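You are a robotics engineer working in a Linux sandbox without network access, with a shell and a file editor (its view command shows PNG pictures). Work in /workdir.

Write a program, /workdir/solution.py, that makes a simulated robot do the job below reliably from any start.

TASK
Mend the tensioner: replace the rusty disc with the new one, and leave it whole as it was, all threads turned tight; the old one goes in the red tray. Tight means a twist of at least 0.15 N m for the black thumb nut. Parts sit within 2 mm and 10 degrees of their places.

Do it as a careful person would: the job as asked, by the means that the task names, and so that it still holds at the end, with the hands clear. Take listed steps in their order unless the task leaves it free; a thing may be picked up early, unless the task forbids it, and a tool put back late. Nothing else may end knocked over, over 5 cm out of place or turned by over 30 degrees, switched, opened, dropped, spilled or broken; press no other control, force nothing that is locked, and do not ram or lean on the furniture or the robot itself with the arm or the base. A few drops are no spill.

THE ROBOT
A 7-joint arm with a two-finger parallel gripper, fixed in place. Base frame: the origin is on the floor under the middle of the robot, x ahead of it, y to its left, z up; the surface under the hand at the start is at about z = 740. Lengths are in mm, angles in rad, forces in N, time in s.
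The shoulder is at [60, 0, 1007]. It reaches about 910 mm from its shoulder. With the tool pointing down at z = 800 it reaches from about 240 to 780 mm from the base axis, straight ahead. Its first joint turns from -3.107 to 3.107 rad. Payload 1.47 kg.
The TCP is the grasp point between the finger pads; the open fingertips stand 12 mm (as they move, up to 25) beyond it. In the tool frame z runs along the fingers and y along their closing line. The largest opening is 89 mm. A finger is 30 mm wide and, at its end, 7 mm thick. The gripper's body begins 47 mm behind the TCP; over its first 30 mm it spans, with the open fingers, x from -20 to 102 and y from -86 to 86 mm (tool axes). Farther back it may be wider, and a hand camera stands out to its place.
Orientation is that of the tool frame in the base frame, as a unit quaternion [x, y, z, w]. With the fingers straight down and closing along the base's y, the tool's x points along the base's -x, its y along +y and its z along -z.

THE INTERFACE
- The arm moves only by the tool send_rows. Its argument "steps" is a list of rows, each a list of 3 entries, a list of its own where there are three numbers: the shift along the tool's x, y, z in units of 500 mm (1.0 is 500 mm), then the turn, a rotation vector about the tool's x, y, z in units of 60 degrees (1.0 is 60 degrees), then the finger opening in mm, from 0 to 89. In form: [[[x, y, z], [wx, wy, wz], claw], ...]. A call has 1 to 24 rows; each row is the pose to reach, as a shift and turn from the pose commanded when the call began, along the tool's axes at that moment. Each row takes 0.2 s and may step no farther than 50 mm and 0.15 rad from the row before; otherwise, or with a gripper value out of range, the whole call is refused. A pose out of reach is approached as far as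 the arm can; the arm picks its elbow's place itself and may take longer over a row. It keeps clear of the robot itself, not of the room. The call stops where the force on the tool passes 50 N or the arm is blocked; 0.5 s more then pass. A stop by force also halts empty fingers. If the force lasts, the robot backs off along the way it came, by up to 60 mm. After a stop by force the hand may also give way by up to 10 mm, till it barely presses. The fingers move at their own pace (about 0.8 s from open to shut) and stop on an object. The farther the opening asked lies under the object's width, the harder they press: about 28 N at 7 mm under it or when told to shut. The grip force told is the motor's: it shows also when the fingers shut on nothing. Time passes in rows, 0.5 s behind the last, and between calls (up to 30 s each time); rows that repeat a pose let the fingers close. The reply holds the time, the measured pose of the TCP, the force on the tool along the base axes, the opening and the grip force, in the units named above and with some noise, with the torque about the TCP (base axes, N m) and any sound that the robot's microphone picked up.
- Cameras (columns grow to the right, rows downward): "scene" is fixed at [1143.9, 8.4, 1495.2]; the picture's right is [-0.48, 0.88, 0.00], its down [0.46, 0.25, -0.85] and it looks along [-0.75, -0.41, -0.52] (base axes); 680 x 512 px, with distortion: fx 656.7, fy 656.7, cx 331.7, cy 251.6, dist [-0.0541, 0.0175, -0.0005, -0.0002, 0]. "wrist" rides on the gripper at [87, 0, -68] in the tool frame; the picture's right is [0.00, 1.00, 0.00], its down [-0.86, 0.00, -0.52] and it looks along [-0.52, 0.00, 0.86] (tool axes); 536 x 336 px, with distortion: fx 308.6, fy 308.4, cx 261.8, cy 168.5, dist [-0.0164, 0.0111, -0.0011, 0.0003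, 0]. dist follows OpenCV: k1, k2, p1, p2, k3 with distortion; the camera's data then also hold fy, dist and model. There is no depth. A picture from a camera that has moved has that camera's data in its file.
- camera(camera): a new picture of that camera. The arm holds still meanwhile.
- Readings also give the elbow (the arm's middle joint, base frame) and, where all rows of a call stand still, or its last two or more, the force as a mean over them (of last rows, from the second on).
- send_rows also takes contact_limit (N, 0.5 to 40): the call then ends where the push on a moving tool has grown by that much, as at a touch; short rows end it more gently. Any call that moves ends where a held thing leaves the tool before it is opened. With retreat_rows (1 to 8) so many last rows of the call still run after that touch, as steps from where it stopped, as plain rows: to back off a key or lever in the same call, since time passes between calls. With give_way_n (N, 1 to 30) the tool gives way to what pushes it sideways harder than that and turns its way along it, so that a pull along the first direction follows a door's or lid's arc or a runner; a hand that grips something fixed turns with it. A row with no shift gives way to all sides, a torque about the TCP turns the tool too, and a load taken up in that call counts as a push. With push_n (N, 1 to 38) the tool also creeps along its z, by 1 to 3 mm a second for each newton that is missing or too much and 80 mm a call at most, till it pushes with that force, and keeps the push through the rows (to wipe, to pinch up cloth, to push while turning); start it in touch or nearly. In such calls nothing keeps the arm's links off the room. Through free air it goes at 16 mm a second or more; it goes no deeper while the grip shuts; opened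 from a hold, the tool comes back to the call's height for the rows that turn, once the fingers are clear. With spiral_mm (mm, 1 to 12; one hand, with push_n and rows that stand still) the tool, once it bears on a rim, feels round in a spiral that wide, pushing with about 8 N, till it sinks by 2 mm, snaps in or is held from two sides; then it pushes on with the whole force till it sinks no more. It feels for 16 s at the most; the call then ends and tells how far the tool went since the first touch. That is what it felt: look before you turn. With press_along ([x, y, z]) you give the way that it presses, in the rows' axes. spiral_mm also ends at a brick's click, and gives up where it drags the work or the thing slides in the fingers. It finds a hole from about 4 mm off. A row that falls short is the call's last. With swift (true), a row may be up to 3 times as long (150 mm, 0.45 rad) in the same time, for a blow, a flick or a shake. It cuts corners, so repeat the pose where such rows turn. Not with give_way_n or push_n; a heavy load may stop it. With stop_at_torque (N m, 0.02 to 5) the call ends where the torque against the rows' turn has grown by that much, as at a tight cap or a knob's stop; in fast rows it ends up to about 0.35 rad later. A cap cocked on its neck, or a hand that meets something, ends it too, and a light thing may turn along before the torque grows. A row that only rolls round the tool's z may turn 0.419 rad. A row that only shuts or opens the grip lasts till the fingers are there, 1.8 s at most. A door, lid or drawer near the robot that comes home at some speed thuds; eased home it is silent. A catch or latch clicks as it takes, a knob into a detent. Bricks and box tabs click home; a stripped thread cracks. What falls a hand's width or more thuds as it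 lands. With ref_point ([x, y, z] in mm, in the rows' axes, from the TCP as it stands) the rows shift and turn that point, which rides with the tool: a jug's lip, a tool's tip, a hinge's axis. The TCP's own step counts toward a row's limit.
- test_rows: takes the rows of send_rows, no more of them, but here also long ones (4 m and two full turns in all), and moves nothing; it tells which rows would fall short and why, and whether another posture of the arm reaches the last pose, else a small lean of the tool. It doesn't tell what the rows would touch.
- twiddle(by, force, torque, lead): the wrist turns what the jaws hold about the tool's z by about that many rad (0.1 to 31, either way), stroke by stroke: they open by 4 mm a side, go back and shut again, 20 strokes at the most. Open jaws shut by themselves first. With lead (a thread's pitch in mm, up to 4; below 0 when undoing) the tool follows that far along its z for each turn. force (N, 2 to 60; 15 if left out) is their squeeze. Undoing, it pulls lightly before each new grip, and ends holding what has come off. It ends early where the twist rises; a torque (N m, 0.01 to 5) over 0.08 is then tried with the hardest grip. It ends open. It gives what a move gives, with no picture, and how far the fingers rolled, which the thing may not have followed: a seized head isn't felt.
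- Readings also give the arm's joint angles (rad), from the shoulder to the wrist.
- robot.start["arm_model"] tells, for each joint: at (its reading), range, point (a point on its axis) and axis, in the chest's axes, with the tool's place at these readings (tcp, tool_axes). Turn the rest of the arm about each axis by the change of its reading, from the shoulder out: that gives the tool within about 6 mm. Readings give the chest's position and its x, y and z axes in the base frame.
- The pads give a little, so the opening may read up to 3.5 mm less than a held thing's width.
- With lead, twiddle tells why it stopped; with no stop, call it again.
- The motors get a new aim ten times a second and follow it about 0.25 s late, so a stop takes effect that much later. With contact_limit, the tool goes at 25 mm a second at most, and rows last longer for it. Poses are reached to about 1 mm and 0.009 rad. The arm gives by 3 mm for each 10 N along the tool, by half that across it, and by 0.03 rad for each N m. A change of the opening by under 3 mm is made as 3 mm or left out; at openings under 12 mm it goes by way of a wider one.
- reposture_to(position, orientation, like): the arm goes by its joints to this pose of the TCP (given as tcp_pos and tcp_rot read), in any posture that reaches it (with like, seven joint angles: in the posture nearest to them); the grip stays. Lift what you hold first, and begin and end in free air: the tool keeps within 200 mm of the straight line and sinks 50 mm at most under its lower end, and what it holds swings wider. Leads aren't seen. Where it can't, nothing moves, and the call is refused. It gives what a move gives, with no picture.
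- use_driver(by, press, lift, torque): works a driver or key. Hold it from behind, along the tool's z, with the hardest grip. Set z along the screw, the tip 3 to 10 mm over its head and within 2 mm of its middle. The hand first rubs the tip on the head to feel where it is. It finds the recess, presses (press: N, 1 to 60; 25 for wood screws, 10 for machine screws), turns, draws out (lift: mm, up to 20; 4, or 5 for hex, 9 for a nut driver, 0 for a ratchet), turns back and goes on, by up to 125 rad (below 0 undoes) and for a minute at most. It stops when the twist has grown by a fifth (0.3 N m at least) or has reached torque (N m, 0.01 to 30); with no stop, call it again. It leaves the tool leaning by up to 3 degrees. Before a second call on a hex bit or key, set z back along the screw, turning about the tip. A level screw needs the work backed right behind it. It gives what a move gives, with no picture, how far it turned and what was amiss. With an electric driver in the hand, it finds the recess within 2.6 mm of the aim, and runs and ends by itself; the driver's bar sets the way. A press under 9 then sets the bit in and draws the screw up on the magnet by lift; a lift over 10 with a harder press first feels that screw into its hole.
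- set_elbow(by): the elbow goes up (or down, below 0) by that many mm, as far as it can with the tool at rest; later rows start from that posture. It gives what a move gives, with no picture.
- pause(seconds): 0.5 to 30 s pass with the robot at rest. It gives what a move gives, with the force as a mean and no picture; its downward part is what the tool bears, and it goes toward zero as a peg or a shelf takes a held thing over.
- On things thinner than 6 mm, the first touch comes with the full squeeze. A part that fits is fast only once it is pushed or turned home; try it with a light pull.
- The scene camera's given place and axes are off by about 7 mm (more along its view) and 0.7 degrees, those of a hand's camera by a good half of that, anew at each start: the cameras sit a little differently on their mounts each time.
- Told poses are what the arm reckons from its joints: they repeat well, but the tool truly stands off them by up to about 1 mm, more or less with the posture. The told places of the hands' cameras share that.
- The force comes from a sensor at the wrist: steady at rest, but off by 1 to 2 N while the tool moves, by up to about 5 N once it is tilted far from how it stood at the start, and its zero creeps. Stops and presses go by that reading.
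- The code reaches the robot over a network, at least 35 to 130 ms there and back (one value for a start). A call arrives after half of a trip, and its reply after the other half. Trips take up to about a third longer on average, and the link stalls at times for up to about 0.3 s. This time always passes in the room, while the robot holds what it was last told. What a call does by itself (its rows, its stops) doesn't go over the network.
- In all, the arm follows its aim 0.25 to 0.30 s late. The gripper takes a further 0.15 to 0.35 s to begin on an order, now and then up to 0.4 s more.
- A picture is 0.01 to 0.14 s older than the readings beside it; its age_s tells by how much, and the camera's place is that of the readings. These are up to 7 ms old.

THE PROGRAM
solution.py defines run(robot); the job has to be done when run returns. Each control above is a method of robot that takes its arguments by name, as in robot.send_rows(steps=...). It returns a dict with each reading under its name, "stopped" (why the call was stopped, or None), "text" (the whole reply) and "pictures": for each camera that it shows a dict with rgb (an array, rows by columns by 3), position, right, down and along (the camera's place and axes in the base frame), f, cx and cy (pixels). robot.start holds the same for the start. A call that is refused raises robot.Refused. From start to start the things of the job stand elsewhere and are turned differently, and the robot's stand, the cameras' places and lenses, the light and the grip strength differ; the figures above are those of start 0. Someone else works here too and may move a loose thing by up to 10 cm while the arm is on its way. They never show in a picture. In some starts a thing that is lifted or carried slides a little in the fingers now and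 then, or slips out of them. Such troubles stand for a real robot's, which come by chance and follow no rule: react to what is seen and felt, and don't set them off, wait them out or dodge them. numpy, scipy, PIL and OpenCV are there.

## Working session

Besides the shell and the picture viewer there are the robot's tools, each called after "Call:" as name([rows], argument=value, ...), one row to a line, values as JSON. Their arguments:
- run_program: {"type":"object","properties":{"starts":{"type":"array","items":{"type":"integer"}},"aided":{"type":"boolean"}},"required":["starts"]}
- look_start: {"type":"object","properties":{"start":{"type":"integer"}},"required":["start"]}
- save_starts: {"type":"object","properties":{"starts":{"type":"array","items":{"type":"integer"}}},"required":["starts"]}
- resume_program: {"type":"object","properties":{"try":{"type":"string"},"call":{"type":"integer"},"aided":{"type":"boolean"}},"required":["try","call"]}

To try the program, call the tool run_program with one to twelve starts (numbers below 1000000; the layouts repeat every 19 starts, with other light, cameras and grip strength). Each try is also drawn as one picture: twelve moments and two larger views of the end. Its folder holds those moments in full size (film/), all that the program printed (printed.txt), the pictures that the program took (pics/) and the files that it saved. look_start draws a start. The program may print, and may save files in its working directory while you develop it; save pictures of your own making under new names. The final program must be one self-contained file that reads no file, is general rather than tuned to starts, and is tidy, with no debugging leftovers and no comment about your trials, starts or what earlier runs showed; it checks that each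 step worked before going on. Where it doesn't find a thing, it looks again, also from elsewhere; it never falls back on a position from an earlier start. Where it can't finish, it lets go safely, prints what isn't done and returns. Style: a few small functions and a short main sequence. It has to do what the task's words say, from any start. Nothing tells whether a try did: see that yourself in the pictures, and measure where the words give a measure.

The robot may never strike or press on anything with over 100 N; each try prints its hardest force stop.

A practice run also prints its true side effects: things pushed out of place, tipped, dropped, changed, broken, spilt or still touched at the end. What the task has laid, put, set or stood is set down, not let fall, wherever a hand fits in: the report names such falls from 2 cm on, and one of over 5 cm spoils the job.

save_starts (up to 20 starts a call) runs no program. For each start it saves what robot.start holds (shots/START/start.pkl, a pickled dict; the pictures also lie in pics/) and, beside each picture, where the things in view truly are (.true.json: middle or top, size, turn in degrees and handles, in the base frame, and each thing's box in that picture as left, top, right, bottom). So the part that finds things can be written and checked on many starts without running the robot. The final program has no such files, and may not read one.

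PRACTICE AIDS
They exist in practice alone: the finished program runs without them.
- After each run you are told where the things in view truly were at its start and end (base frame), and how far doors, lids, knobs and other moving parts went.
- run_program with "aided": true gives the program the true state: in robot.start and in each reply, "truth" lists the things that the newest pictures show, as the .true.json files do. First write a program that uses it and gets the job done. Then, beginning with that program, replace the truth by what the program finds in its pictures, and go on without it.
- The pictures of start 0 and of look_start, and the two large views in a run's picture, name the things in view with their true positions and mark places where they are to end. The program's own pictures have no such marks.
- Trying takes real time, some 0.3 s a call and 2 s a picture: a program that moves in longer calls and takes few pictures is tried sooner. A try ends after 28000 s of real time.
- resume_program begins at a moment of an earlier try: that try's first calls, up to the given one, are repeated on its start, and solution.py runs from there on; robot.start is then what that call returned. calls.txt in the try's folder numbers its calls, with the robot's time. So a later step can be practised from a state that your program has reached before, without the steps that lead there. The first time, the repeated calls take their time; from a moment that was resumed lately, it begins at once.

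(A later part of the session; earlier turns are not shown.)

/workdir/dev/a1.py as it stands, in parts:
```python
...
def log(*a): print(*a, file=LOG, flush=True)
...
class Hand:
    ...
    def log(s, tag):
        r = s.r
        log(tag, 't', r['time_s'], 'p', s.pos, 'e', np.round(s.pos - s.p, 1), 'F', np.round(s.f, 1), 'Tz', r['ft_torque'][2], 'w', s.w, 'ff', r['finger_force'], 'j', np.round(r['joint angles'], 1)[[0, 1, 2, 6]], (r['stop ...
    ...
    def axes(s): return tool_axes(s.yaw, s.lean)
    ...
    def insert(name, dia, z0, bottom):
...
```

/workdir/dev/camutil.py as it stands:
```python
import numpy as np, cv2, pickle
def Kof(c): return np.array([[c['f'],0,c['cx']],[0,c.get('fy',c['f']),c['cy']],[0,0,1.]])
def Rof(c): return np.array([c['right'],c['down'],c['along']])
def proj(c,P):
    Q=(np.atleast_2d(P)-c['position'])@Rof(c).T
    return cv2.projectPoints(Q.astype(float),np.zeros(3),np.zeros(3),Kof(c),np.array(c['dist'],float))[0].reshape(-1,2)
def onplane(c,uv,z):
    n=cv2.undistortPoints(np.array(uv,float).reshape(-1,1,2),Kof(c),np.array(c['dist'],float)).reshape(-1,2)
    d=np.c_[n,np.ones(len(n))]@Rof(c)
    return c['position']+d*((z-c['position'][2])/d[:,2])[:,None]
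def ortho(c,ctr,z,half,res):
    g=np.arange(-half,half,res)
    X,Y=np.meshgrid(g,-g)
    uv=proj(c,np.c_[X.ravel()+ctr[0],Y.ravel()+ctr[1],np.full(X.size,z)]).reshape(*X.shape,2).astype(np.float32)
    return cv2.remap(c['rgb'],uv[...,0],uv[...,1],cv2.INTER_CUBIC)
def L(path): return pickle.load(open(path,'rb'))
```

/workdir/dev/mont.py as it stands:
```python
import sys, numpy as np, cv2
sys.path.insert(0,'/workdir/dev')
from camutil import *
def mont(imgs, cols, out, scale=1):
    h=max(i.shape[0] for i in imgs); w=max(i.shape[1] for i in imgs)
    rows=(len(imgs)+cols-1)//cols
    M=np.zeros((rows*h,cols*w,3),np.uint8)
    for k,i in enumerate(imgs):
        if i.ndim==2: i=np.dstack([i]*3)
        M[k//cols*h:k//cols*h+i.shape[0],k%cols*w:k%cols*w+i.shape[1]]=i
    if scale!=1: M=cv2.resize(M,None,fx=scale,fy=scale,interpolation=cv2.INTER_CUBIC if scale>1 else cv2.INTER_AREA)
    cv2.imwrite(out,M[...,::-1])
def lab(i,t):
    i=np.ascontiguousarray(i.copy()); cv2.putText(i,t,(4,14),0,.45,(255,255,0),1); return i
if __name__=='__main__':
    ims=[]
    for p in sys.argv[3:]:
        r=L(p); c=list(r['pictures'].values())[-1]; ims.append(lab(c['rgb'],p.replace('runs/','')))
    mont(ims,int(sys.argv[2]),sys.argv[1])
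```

View /tmp/m.png

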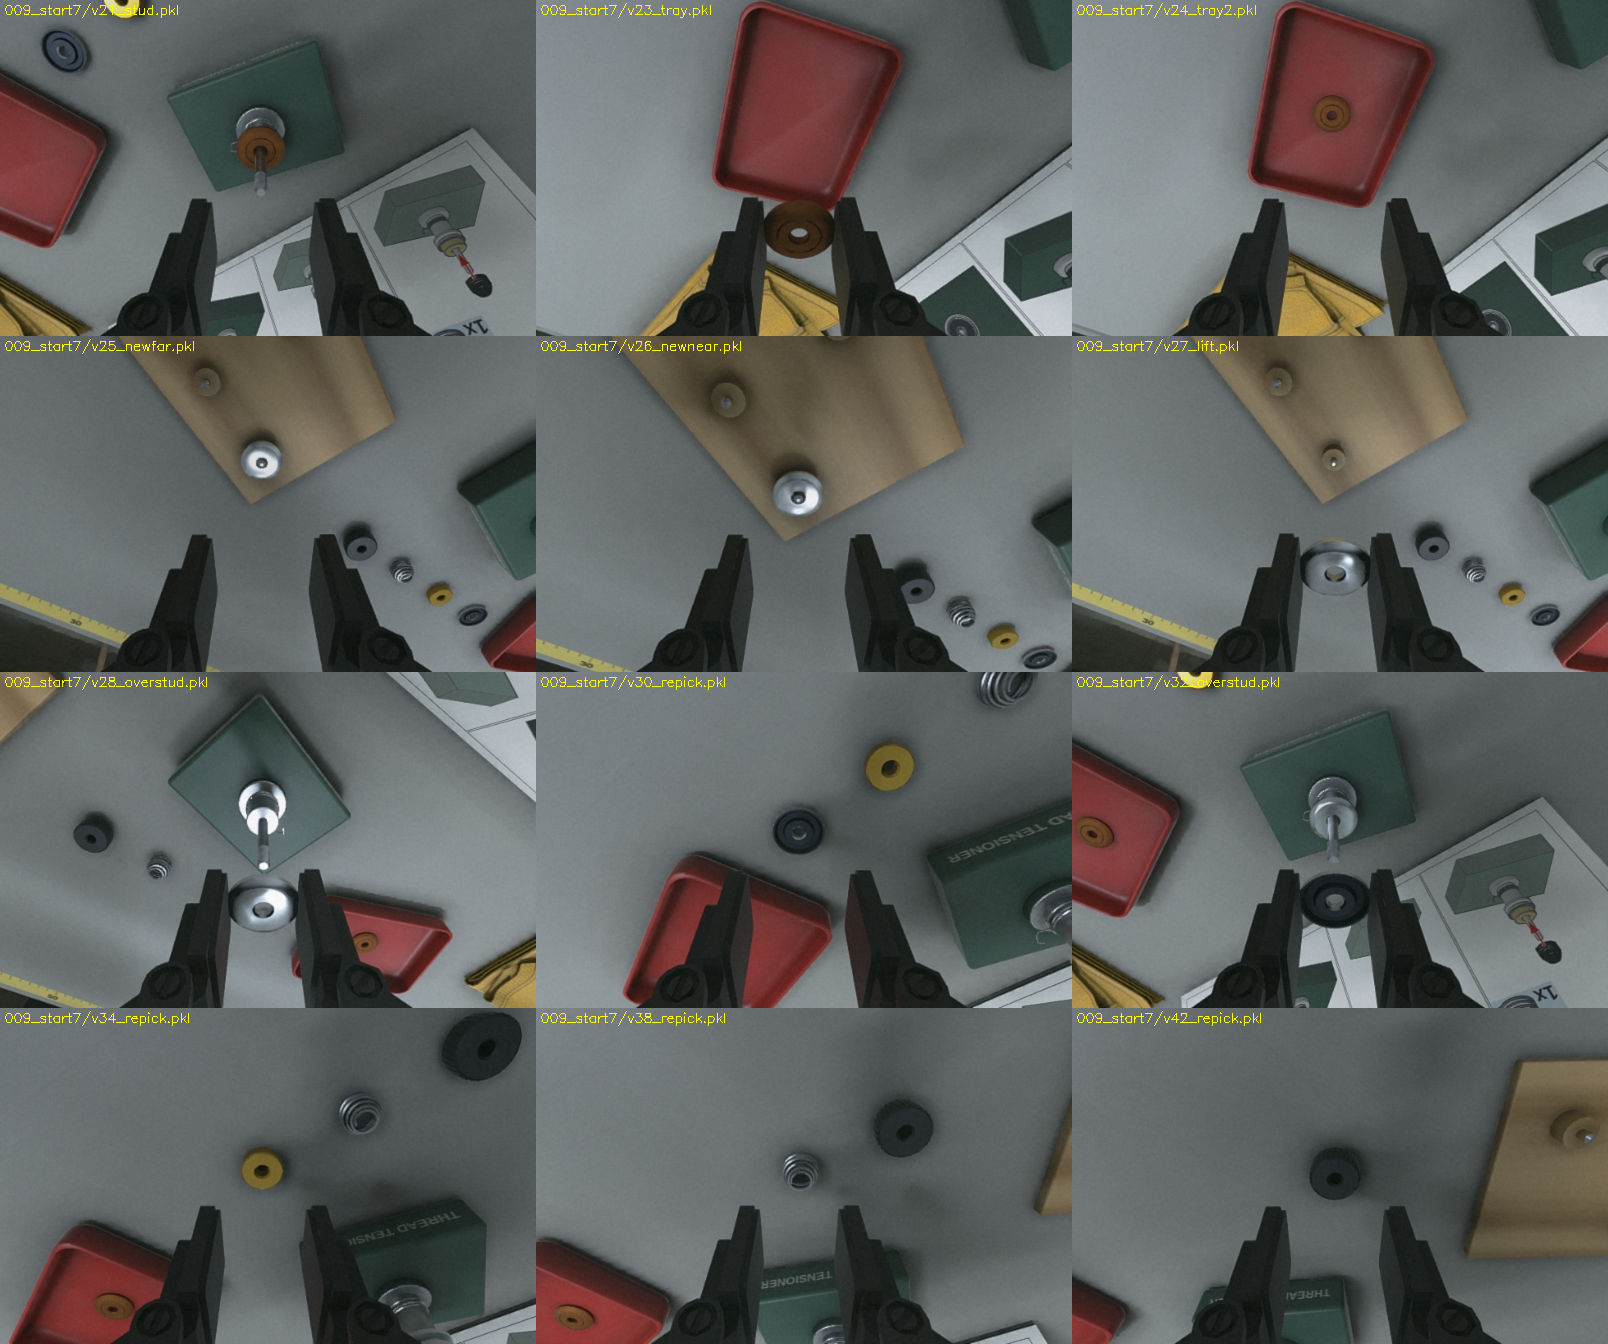

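```bash
cd /workdir && cat > /tmp/a.py <<'E'
import sys; sys.path.insert(0,'/workdir/dev')
from mont import *
ims=[lab(L(f'shots/{s}/start.pkl')['pictures']['scene']['rgb'],str(s)) for s in (0,3,5,10,13,16)]
mont(ims,3,'/tmp/m.png',.8)
ims=[]
for s in (0,2,11,17):
    for n,nm in ((30,'disc'),(34,'brass'),(38,'cone'),(42,'black'),(26,'disc'),(24,'rusty')):
        import glob
        r=L(glob.glob(f'runs/009_start{s}/v{n}_*')[0]); c=r['pictures']['wrist']
        ts=[t for t in r['truth'] if t['name'].startswith(nm) and 'centre' in t]
        t=min(ts,key=lambda t:np.hypot(*(np.array(t['centre'][:2])-r['last']['tcp_pos'][:2])))
        u,v=proj(c,np.array(t['centre'],float))[0].astype(int)
        ims.append(cv2.resize(c['rgb'][v-40:v+40,u-40:u+40],None,fx=3.3,fy=3.3,interpolation=cv2.INTER_CUBIC))
mont(ims,6,'/tmp/m2.png')
print(L('shots/0/start.pkl')['pictures']['wrist'].keys()); print(r['last'].keys()); print(r.keys())
E
python /tmp/a.py
```

```text
dict_keys(['position', 'right', 'down', 'along', 'f', 'cx', 'cy', 'fy', 'dist', 'model', 'age_s', 'rgb'])
dict_keys(['stopped', 'text', 'time_s', 'tcp_pos', 'tcp_rot', 'ft_force', 'ft_torque', 'gripper_width', 'finger_force', 'joint angles', 'elbow', "joints allow a turn about the tool's z of", 'chest position', 'chest axes', 'truth'])
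dict_keys(['stopped', 'text', 'taken', 'truth', 'pictures', 'last'])
```

View /tmp/m.png

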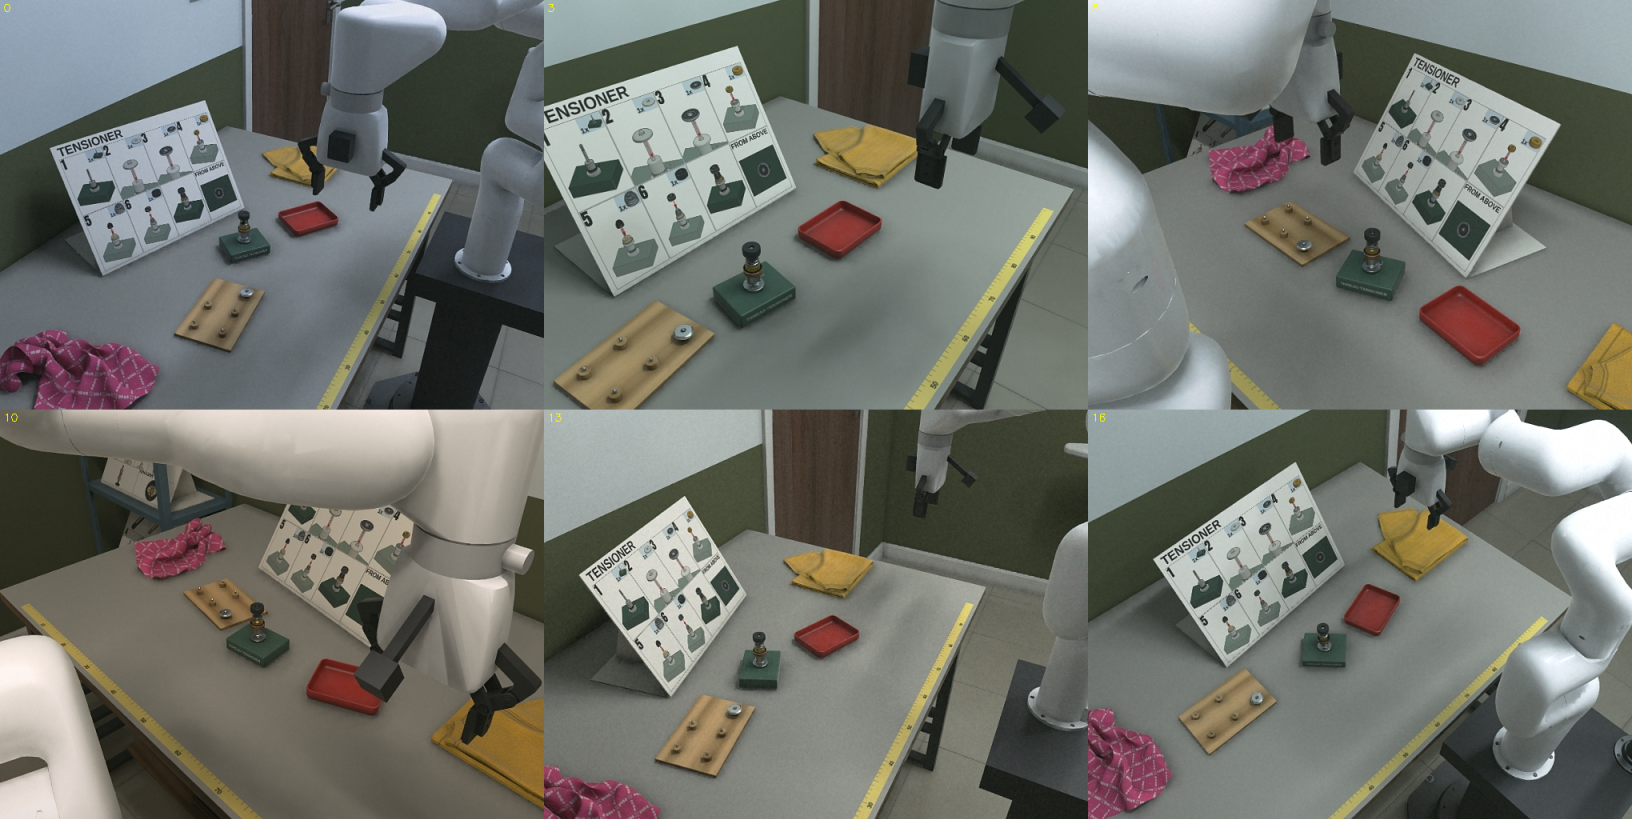

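View /tmp/m2.png

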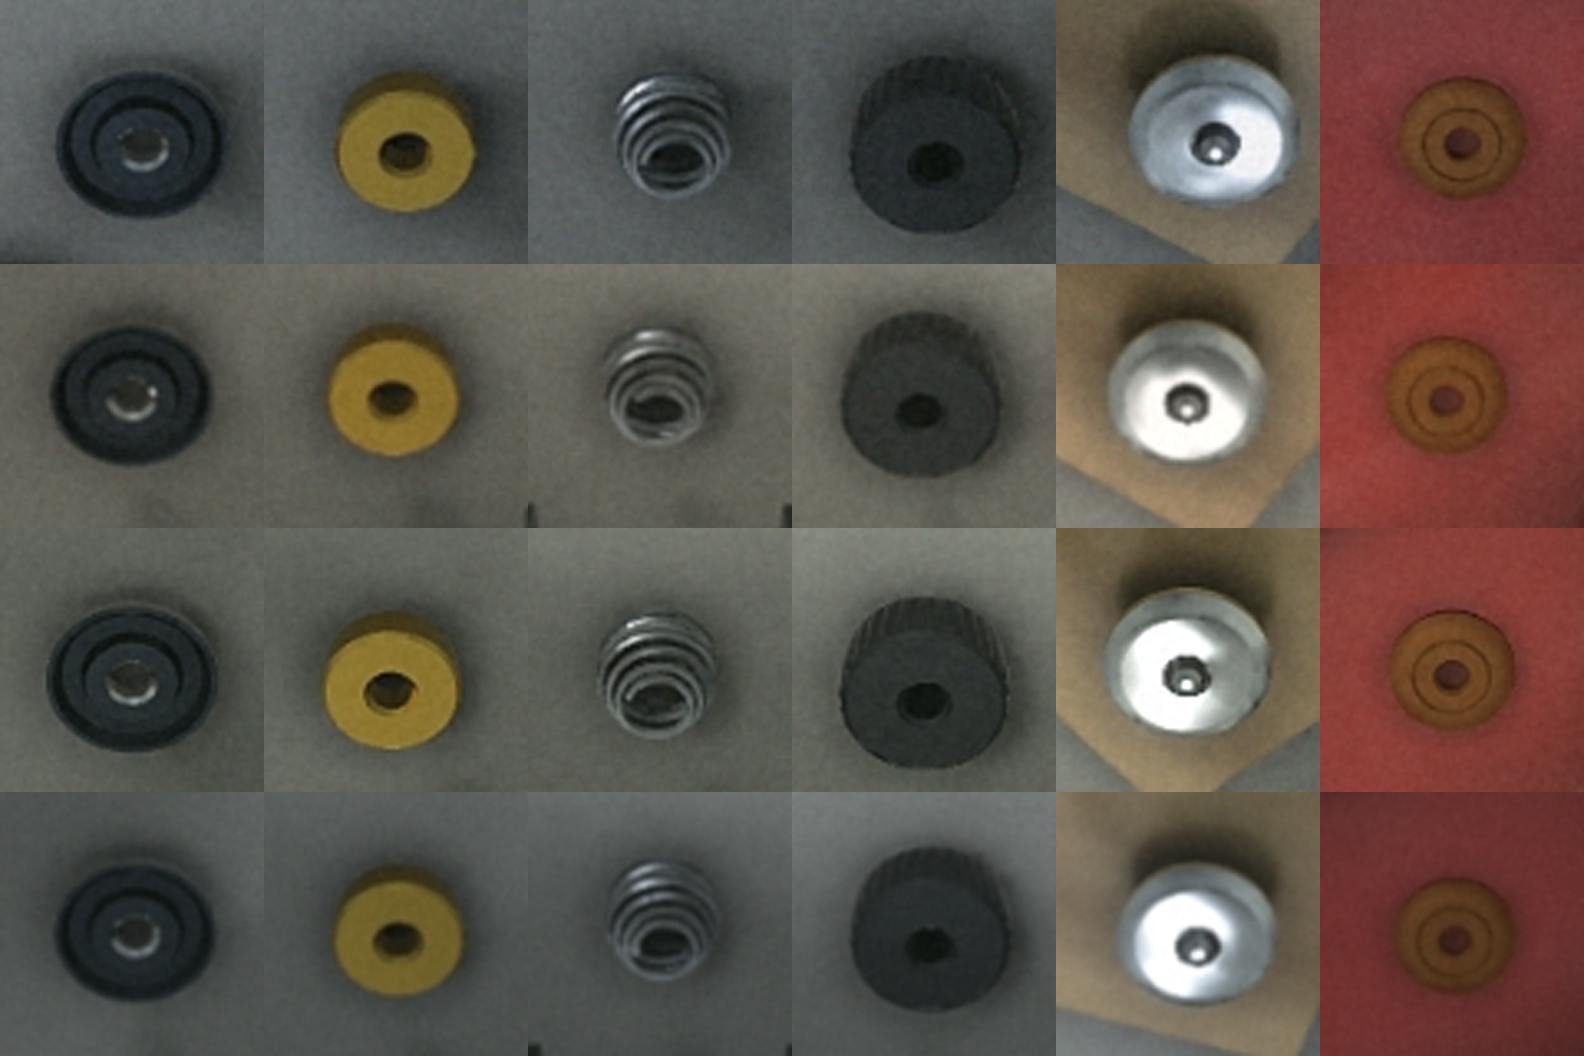

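```bash
cd /workdir && cat > /tmp/a.py <<'E'
import sys,glob; sys.path.insert(0,'/workdir/dev')
from mont import *
ims=[]
for s in (0,2,11):
    for n in (2,3,4,28,32,40,44):
        r=L(glob.glob(f'runs/009_start{s}/v{n:02d}_*')[0]); c=r['pictures']['wrist']
        ims.append(cv2.resize(c['rgb'][95:275,222:302],None,fx=2.8,fy=2.8,interpolation=cv2.INTER_CUBIC))
mont(ims,7,'/tmp/m2.png')
print(r['last']['text'])
print(r['text'])
print([t for t in r['truth'] if 'green' in t['name']])
E
python /tmp/a.py
```

```text
time_s: 227.5
tcp_pos: [474.5, 316.1, 892.5]
tcp_rot: [0.095, 0.995, 0.002, -0.001]
ft_force: [0.1, 0.4, -0.2]
ft_torque: [-0.06, 0.03, 0.0]
gripper_width: 26.0
finger_force: 26.5
joint angles: [0.138, 0.286, 0.553, 1.951, -0.178, 0.949, -2.175]
elbow: [180.9, 45.0, 1274.9]
joints allow a turn about the tool's z of: [5.411, -1.396]
chest position: [-0.1, 0.1, 1007.0]
chest axes: [[1.0, 0.0, 0.0], [0.0, 1.0, 0.0], [0.0, 0.0, 1.0]]
taken
[{'name': 'green service block', 'centre': [475.0, 316.0, 791.0], 'size': [100.0, 80.0, 102.0], 'yaw': -123.0, 'tilt': 0, 'foot_top_z': [740.0, 842.0]}]
```

View /tmp/m2.png

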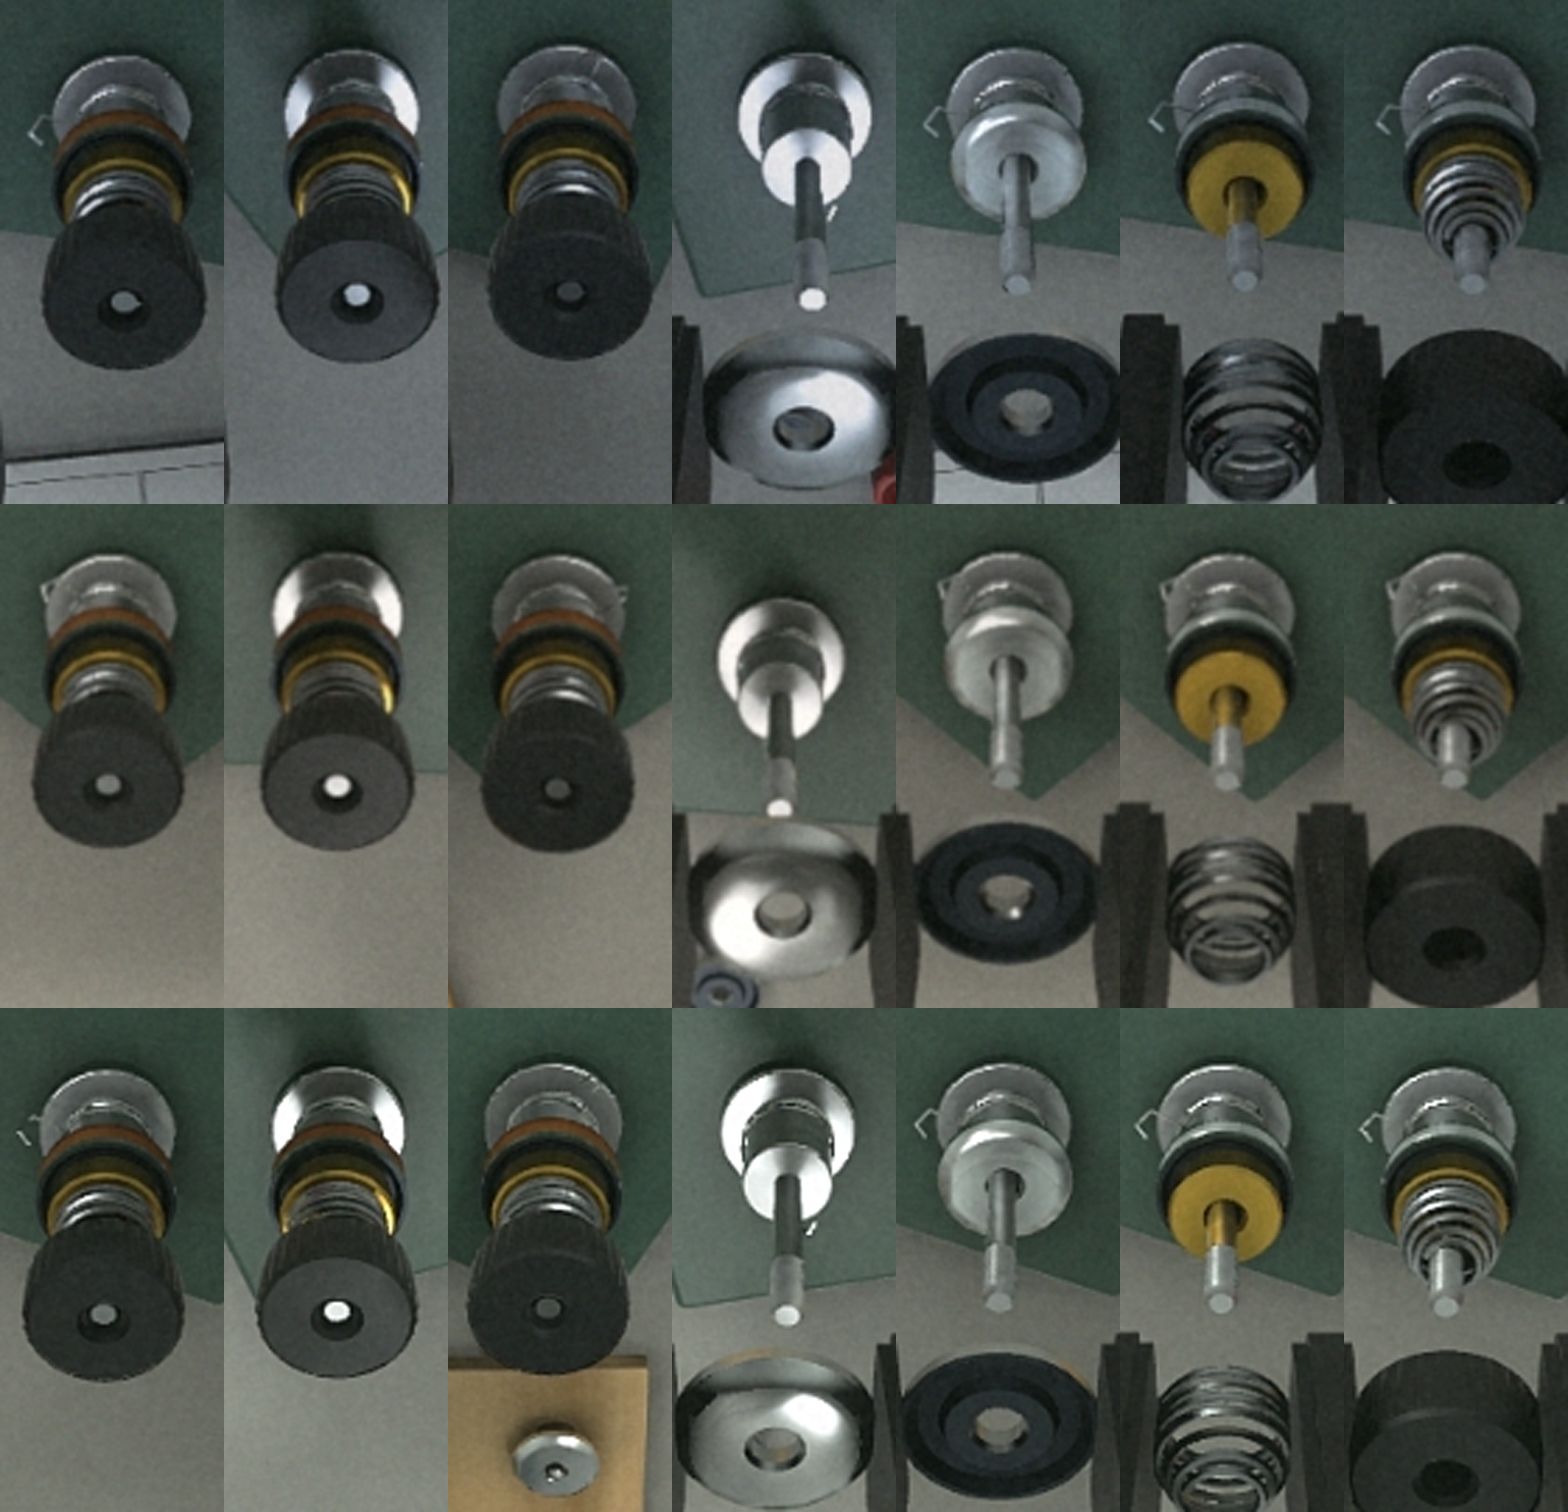

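```bash
cd /workdir && cat > dev/vis0.py <<'E'
import numpy as np, cv2, glob, pickle
from scipy.spatial.transform import Rotation as Rot
from scipy.optimize import least_squares
def L(path): return pickle.load(open(path,'rb'))
class View:
    def __init__(s, picture, mount=np.zeros(6)):
        s.picture = picture
        s.rgb = picture['rgb'].astype(np.float32)
        tone = cv2.GaussianBlur(np.log(s.rgb + 20), (0, 0), .7)
        s.grad = [cv2.Sobel(tone, -1, *d, scale=1 / 8) for d in ((1, 0), (0, 1))]
        s.mount(mount)
    def mount(s, mount):
        p = s.picture; axes = np.array([p['right'], p['down'], p['along']])
        s.origin = p['position'] + mount[:3] @ axes
        s.axes = Rot.from_rotvec(mount[3:]).as_matrix() @ axes
        return s
    def pixel(s, P):
        p = s.picture; q = (P - s.origin) @ s.axes.T
        x, y = (q[..., k] / np.maximum(q[..., 2], 1) for k in (0, 1))
        k1, k2, p1, p2, k3 = p['dist']; r = x * x + y * y; m = 1 + r * (k1 + r * (k2 + r * k3))
        return np.stack([p['cx'] + p['f'] * (x * m + 2 * p1 * x * y + p2 * (r + 2 * x * x)), p['cy'] + p['fy'] * (y * m + p1 * (r + 2 * y * y) + 2 * p2 * x * y)], -1).astype(np.float32)
    def sample(s, img, uv): return cv2.remap(img, uv, None, cv2.INTER_LINEAR)
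    def edge(s, centres, rims, each=False):
        r, h, a = np.array([(r, h, a) for r, h, a0, a1, n in rims for a in np.radians(np.linspace(a0, a1, n))]).T
        to = s.origin - centres
        a = a + np.arctan2(to[:, 1], to[:, 0])[:, None]
        uv, nx = (s.pixel(centres[:, None] + np.stack([r * np.cos(b), r * np.sin(b), h + 0 * b], -1)) for b in (a, a + .05))
        t = nx - uv; t /= np.linalg.norm(t, axis=-1, keepdims=True) + 1e-9
        gx, gy = (s.sample(g, uv) for g in s.grad)
        across = np.linalg.norm(gx * t[..., 1:] - gy * t[..., :1], axis=-1)
        along = np.linalg.norm(gx * t[..., :1] + gy * t[..., 1:], axis=-1)
        e = np.log((across + .03) / (along + .03))
        e = np.log1p(np.maximum(across - along, 0) / .05)
        return e if each else e.mean(1)
    def fit(s, centre, rims, span, step=1.):
        centre = np.array(centre, float)
        while True:
            g = np.arange(-span, span + step / 2, step)
            C = centre + np.stack(np.meshgrid(g, g, [0.]), -1).reshape(-1, 3)
            sc = s.edge(C, rims); centre = C[sc.argmax()]
            if step < .1: return centre, sc.max()
            span, step = step, step / 3
def pic(s, n, run='009'):
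    return L(glob.glob(f'/workdir/runs/{run}_start{s}/v{n:02d}_*')[0])
def tr(r, name): return [t for t in r['truth'] if t['name'].startswith(name) and 'centre' in t]
STARTS=(0,1,2,3,6,7,8,9,10,11,16,17)
E
cat > /tmp/a.py <<'E'
import sys; sys.path.insert(0,'/workdir/dev')
from vis0 import *
np.set_printoptions(precision=2,suppress=True,linewidth=200)
NUT=[(13,0,90,270,24),(13,-14,-70,70,12),(4,0,0,345,12),(2.25,-2,0,330,8)]
for s in STARTS[:5]:
    b=np.array(tr(pic(s,2),'green')[0]['centre'],float)
    for n in (1,2,3,4,5):
        v=View(pic(s,n)['pictures']['wrist'])
        c,sc=v.fit([*b[:2],844],NUT,12)
        # best radii
        out=[]
        for (r,h,a0,a1,k) in NUT:
            rs=np.arange(r-1.5,r+1.5,.1); e=[v.edge(c[None],[(q,h,a0,a1,k)])[0] for q in rs]; out+= [rs[np.argmax(e)],max(e)]
        best=max(((*v.fit([*b[:2],772],[(r,0,-100,100,30)],10),r) for r in np.arange(14,19,.5)),key=lambda t:t[1])
        print(s,n,c[:2]-b[:2],round(float(sc),2),np.array(out),best[0][:2]-b[:2],best[1:])
E
python /tmp/a.py
```

```text
0 1 [ 1.59 -2.59] 1.67 [12.9   2.06 12.3   1.24  4.1   1.37  2.05  2.19] [ 1.59 -1.78] (np.float32(2.078828), np.float64(16.0))
0 2 [-0.11 -3.07] 1.76 [13.2   2.2  12.3   1.35  4.3   1.24  2.25  2.37] [-0.04 -2.33] (np.float32(2.2659876), np.float64(16.5))
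0 3 [-4.78 -0.22] 1.81 [13.2   2.02 12.7   1.43  4.2   1.72  2.15  2.49] [-3.74 -1.96] (np.float32(2.3287466), np.float64(15.5))
0 4 [1.04 1.3 ] 1.55 [13.    2.16 12.9   1.29  4.5   0.72  2.05  1.8 ] [-0.41  1.67] (np.float32(2.113078), np.float64(16.0))
0 5 [1.96 0.85] 1.45 [13.3   2.27 13.    1.12  4.5   0.72  2.05  1.61] [0.48 1.48] (np.float32(2.185038), np.float64(16.5))
1 1 [-5.37 -0.93] 1.53 [12.7   2.12 13.1   0.65  2.5   1.42  1.75  1.99] [-3.67 -0.74] (np.float32(2.0977466), np.float64(15.5))
1 2 [-5.48  0.96] 1.41 [12.5   2.24 11.5   0.61  2.7   1.36  1.85  2.12] [-3.07  0.48] (np.float32(2.3330774), np.float64(15.5))
1 3 [4.37 4.74] 1.53 [12.6   2.16 13.2   0.8   2.5   1.59  1.85  2.2 ] [2.63 3.81] (np.float32(2.289821), np.float64(15.0))
1 4 [ 1.56 -6.78] 1.3 [12.8   2.19 13.6   0.83  2.5   0.96  2.85  0.63] [ 2.15 -3.74] (np.float32(2.0338337), np.float64(15.5))
1 5 [ 0.44 -8.56] 1.19 [12.6   2.28 11.5   0.8   2.5   0.84  1.05  0.87] [ 1.19 -4.15] (np.float32(2.1126852), np.float64(15.5))
2 1 [-1.67 -2.07] 1.4 [12.6   2.09 11.5   0.72  2.5   1.05  1.75  2.02] [-0.33 -2.  ] (np.float32(2.037572), np.float64(15.5))
2 2 [-2.44 -0.85] 1.44 [12.5   2.16 12.6   0.69  2.5   1.17  1.95  2.16] [-0.22 -1.  ] (np.float32(2.0186129), np.float64(15.5))
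2 3 [0.19 1.04] 1.57 [12.7   1.99 11.5   0.8   2.5   1.79  2.05  2.39] [-1.07 -0.33] (np.float32(2.3160279), np.float64(15.0))
2 4 [-0.41 -2.26] 1.25 [12.5   2.3  11.5   0.72  2.5   1.03  1.85  1.64] [-0.3  -0.04] (np.float32(1.9450048), np.float64(15.5))
2 5 [-0.37 -4.67] 1.2 [12.7   2.3  13.1   0.69  2.5   0.87  1.25  0.72] [-0.3 -0.7] (np.float32(1.9733719), np.float64(15.5))
3 1 [-5.07 -0.07] 1.54 [12.6   2.16 11.5   1.08  3.4   1.11  1.85  2.18] [-5.22  0.37] (np.float32(2.0136828), np.float64(15.5))
3 2 [-2.74 -0.7 ] 1.64 [12.8   2.19 11.9   1.31  4.1   1.26  2.05  2.44] [-2.81 -0.56] (np.float32(2.2677066), np.float64(16.0))
3 3 [-0.11  2.22] 1.83 [12.8   1.97 11.9   1.37  4.1   1.93  2.15  2.8 ] [0.37 2.63] (np.float32(2.2185454), np.float64(15.5))
3 4 [ 0.33 -1.81] 1.27 [12.9   1.83 11.5   1.31  2.8   1.07  1.95  1.78] [ 0.19 -1.81] (np.float32(2.011018), np.float64(16.0))
3 5 [ 0.11 -0.74] 1.49 [12.9   2.23 12.4   1.23  2.8   0.66  2.05  1.75] [ 0.11 -0.93] (np.float32(2.1140418), np.float64(16.0))
6 1 [-0.33  1.07] 1.45 [12.8   1.99 11.5   1.05  4.2   1.22  2.05  2.11] [-0.04  1.11] (np.float32(1.9502636), np.float64(16.0))
6 2 [0.3  0.52] 1.53 [12.6   2.12 11.9   1.27  4.1   1.07  2.05  2.32] [0.11 0.74] (np.float32(2.1122882), np.float64(15.5))
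6 3 [-0.52 -2.04] 1.71 [12.8   1.81 12.2   1.19  4.    1.82  2.15  2.75] [ 0.33 -1.59] (np.float32(2.2883644), np.float64(15.0))
6 4 [-1.48  0.26] 1.34 [12.7   2.2  11.5   1.25  2.9   0.98  1.85  1.63] [-1.52  0.37] (np.float32(2.0211656), np.float64(16.0))
6 5 [-1.52  0.33] 1.45 [12.8   2.27 12.1   1.33  4.3   0.67  1.95  1.78] [-1.48  0.78] (np.float32(2.072275), np.float64(16.0))
```

```bash
cd /workdir && grep -h "^dz" runs/009_start*/log.txt | tr '\n' ' '; cat > /tmp/a.py <<'E'
import sys; sys.path.insert(0,'/workdir/dev')
from vis0 import *
np.set_printoptions(precision=2,suppress=True,linewidth=200)
NUT=[(13,0,90,270,24),(4.1,0,0,345,12),(2.1,-2,0,330,8)]
data={s:([View(pic(s,n)['pictures']['wrist']) for n in (1,2,3,4,5)],np.array(tr(pic(s,2),'green')[0]['centre'],float)[:2]) for s in STARTS}
def calib(views,xy,feats,verbose=False):
    p=np.r_[np.zeros(6),xy]
    for span in (12,3,1.5):
        obs=[(v,z,v.pixel(v.mount(p[:6]).fit([*p[6:],z],rims,span,.5 if span<5 else 1)[0])) for v in views for z,rims in feats]
        def res(p): return np.r_[np.concatenate([(v.mount(p[:6]).pixel(np.r_[p[6:],z]).astype(float)-uv)/.5 for v,z,uv in obs]),p[:3]/3,p[3:6]/.006]
        o=least_squares(res,p,loss='soft_l1',diff_step=None,x_scale=[1,1,1,.003,.003,.003,1,1],jac=lambda p:np.array([(res(p+d)-res(p-d))/2/d.sum() for d in np.diag([.1,.1,.1,.001,.001,.001,.1,.1])]).T); p=o.x
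    if verbose: print(p[:3],np.degrees(p[3:6]),p[6:]-xy,'cost',round(o.cost,1),o.fun[:-6]*.5)
    return p,o.cost
if __name__=='__main__':
  for zf,rf in ((768,16),(770,16),(772,16),(774,16)):
    out=[calib(v,b,[(844,NUT),(zf,[(rf,0,-100,100,30)])],zf==770) for v,b in data.values()]
    print(zf,rf,np.mean([o[1] for o in out]),np.mean([o[0][:6] for o in out],0)*[1,1,1,57,57,57])
E
python /tmp/a.py
```

```text
dz 1.099999999999909 dz 1.0 dz 0.5 dz 0.599999999999909 dz 0.6999999999999318 dz 0.5 dz 0.599999999999909 dz 1.099999999999909 dz 0.6999999999999318 dz 0.599999999999909 dz 1.1999999999999318 dz 0.5 768 16 11.714862236438256 [ 0.78  0.24 -2.35 -0.23  0.21 -0.45]
[-1.48 -0.91  1.85] [-0.07  0.37 -0.63] [-1.51 -0.59] cost 7.8 [-0.3   0.99 -0.29  0.01  0.91  0.21  0.74 -0.29 -0.35  0.53 -0.09 -0.08  0.03  0.3   0.09 -0.18 -0.12 -0.47 -0.06 -0.8 ]
[ 1.32  4.52 -7.33] [-0.19  0.11 -0.38] [0.55 0.55] cost 14.1 [-0.38  0.61 -0.33 -0.18 -0.39 -0.03 -0.49 -0.4   0.14 -0.91  0.41 -0.94  1.55  1.14  1.34  0.6  -0.24  0.15  0.02 -0.05]
[ 0.6   0.81 -7.97] [-0.28  0.07 -0.2 ] [-0.75 -0.52] cost 4.9 [-0.07  0.71 -0.19 -0.1   0.15  0.47  0.19 -0.11 -0.28  0.2  -0.13 -0.37  0.04  0.3   0.06 -0.23 -0.02 -0.32  0.21 -0.33]
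[ 2.13 -0.05 -0.84] [ 0.38  0.23 -0.45] [-0.93  0.35] cost 13.9 [ 0.11  2.17 -0.49  0.62  0.48  0.22  0.16 -0.6  -0.33  0.68 -0.16 -0.38  0.74  0.73  0.19 -0.16 -0.22 -1.14 -0.35 -1.45]
[-0.2  -0.7  -1.95] [-0.04  0.37 -0.39] [-0.51 -0.47] cost 7.6 [-0.16  1.17 -0.21  0.21  0.11  0.61  0.04 -0.31 -0.27  0.01 -0.17 -0.54  0.29  0.88  0.34 -0.12 -0.04 -0.32  0.02 -1.2 ]
[-0.46  2.56 -0.48] [ 0.01 -0.2  -0.36] [-1.36  0.93] cost 5.6 [-0.03  1.08  0.03 -0.15  0.36  0.13  0.42 -0.18 -0.33  0.67 -0.04  0.01  0.1   0.42 -0.06 -0.21 -0.12 -0.63 -0.18 -0.6 ]
[2.72 0.96 4.07] [-0.16  0.31 -0.12] [ 0.59 -0.7 ] cost 4.2 [-0.24  0.51 -0.49 -0.33  0.23  0.07  0.2  -0.33  0.16  0.09 -0.19 -0.07  0.12  0.42  0.36  0.15 -0.26 -0.24 -0.06 -0.2 ]
[-0.71 -2.14 -1.1 ] [-0.02  0.39 -0.34] [ 1.54 -1.79] cost 6.2 [-0.1   1.08 -0.37  0.12 -0.11  0.93  0.15 -0.09 -0.27 -0.26 -0.23 -0.4   0.11  0.49  0.24 -0.19  0.05 -0.23  0.44 -0.45]
[ 3.46  1.31 -0.03] [ 0.01 -0.16 -0.58] [-0.66 -0.35] cost 8.2 [-0.25  0.11 -0.35 -0.03  0.01 -0.26  0.09 -0.24  0.17 -0.07  0.2  -0.03  1.4   0.23  1.05  0.71 -0.78  0.16 -0.56 -0.38]
[ 2.36 -2.13  0.13] [-0.25  0.36 -0.07] [1.32 0.18] cost 7.7 [-0.    1.03 -0.44 -0.16  0.08  1.01  0.17  0.04 -0.54  0.06 -0.09 -0.53 -0.14  0.52  0.03 -0.09  0.24 -0.58  0.43 -0.93]
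[-1.24 -2.89  6.69] [-0.   -0.11 -0.31] [-0.8  -0.62] cost 6.3 [ 0.14  0.75 -0.13 -0.07  0.09  0.34  0.34 -0.17 -0.33  0.26 -0.09 -0.1   0.1   0.4  -0.03 -0.02 -0.05 -1.    0.01 -0.7 ]
[-1.19 -0.99 -9.53] [-0.18 -0.03 -0.26] [-0.27 -0.96] cost 6.4 [ 0.05  0.55 -0.11 -0.02 -0.15  0.34 -0.13 -0.19 -0.12 -0.05 -0.06 -0.76  0.24  0.88  0.27  0.09 -0.08 -0.29  0.14 -0.39]
770 16 7.748162355542926 [ 0.61  0.03 -1.37 -0.06  0.14 -0.34]
772 16 5.267019178341348 [ 0.36 -0.06 -0.14  0.07  0.05 -0.22]
774 16 5.219882593123486 [ 0.08 -0.13  1.    0.21 -0.04 -0.1 ]
```

```bash
cd /workdir && cat > dev/cal0.py <<'E'
import sys; sys.path.insert(0,'/workdir/dev')
from vis0 import *
np.set_printoptions(precision=2,suppress=True,linewidth=200)
NUT=[(13,0,90,270,24),(4.1,0,0,345,12),(2.1,-2,0,330,8)]
def calib(views,xy,feats):
    p=np.r_[np.zeros(6),xy]
    for span in (12,3,1.5):
        obs=[(v,z,v.pixel(v.mount(p[:6]).fit([*p[6:],z],rims,span,.5 if span<5 else 1)[0])) for v in views for z,rims in feats]
        def res(p): return np.r_[np.concatenate([(v.mount(p[:6]).pixel(np.r_[p[6:],z]).astype(float)-uv)/.5 for v,z,uv in obs]),p[:3]/3,p[3:6]/.006]
        o=least_squares(res,p,loss='soft_l1',x_scale=[1,1,1,.003,.003,.003,1,1],jac=lambda p:np.array([(res(p+d)-res(p-d))/2/d.sum() for d in np.diag([.1,.1,.1,.001,.001,.001,.1,.1])]).T); p=o.x
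    return p,o.cost
if __name__=='__main__':
    out={}
    for s in STARTS:
        views=[View(pic(s,n)['pictures']['wrist']) for n in (1,2,3,4,5)]; b=np.array(tr(pic(s,2),'green')[0]['centre'],float)[:2]
        out[s]=calib(views,b,[(844,NUT),(773,[(16,0,-100,100,30)])])[0]; print(s,out[s][:3],np.degrees(out[s][3:6]),out[s][6:]-b)
    pickle.dump(out,open('/workdir/dev/cal009.pkl','wb'))
E
python dev/cal0.py; cat > /tmp/a.py <<'E'
import sys; sys.path.insert(0,'/workdir/dev')
from vis0 import *
from mont import mont,lab
cal=L('dev/cal009.pkl')
def ringmap(items,rs,zs):
    out=[]
    for arcs in ([(-40,40)],[(65,115),(245,295)],[(140,220)]):
        M=np.zeros((len(zs),len(rs)))
        for v,c in items:
            C=c+np.c_[0*zs,0*zs,zs]
            for j,r in enumerate(rs): M[:,j]+=v.edge(C,[(r,0,a,b,9) for a,b in arcs])
        out.append(M/len(items))
    return np.dstack(out)
def show(M,rs,zs,t,k=5):
    im=cv2.resize(np.clip(M[::-1]*110,0,255).astype(np.uint8),None,fx=k,fy=k,interpolation=cv2.INTER_NEAREST).copy()
    for r in range(0,int(rs[-1]),2):
        x=int((r-rs[0])/(rs[1]-rs[0])*k+k/2); cv2.line(im,(x,0),(x,4),(255,255,255)); cv2.putText(im,str(r),(x-4,16),0,.35,(255,255,255))
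    for z in range(int(zs[0])+2,int(zs[-1])-1,2):
        y=int((zs[-1]-z)/(zs[1]-zs[0])*k+k/2); cv2.line(im,(0,y),(4,y),(255,255,255)); cv2.putText(im,str(z),(6,y+3),0,.35,(255,255,255))
    cv2.putText(im,t,(im.shape[1]-70,32),0,.45,(255,255,0))
    return im
if __name__=='__main__':
    rs=np.arange(.5,20,.33); zs=np.arange(762,850,.33); ims=[]
    for ns in ((2,3,4),(9,),(13,),(17,),(28,),(32,)):
        items=[]
        for s in STARTS:
            for n in ns:
                try: r=pic(s,n)
                except IndexError: continue
                if s==10 and n>17: continue
                if n==32 and s in (3,8,9,16): continue
                items.append((View(r['pictures']['wrist'],cal[s][:6]),np.r_[cal[s][6:],0]))
        ims.append(show(ringmap(items,rs,zs),rs,zs,str(ns[0]),4))
    mont(ims,6,'/tmp/m.png')
E
cp /tmp/a.py dev/ringmap.py; python /tmp/a.py
```

```text
0 [-1.86 -1.13  3.52] [ 0.17  0.23 -0.44] [-1.6  -0.56]
1 [ 0.94  4.62 -5.51] [-0.08 -0.02 -0.23] [0.57 0.39]
2 [ 0.16  0.8  -5.66] [-0.11 -0.08 -0.03] [-0.76 -0.7 ]
3 [ 1.82 -0.94  0.34] [ 0.83  0.12 -0.27] [-0.93  0.31]
6 [-0.43 -1.02 -0.54] [ 0.22  0.28 -0.25] [-0.54 -0.58]
7 [-0.79  2.29  1.19] [ 0.25 -0.34 -0.22] [-1.36  0.86]
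8 [2.31 1.03 5.92] [-0.01  0.18  0.08] [ 0.57 -0.78]
9 [-1.17 -2.16  0.66] [ 0.18  0.23 -0.2 ] [ 1.5  -1.85]
10 [2.9  1.33 1.97] [ 0.16 -0.35 -0.26] [-0.71 -0.43]
11 [ 1.86 -2.36  1.94] [0.01 0.2  0.11] [1.28 0.1 ]
16 [-1.66 -2.78  8.72] [ 0.14 -0.28 -0.12] [-0.9 -0.6]
17 [-1.55 -0.9  -7.37] [-0.04 -0.17 -0.08] [-0.26 -1.13]
```

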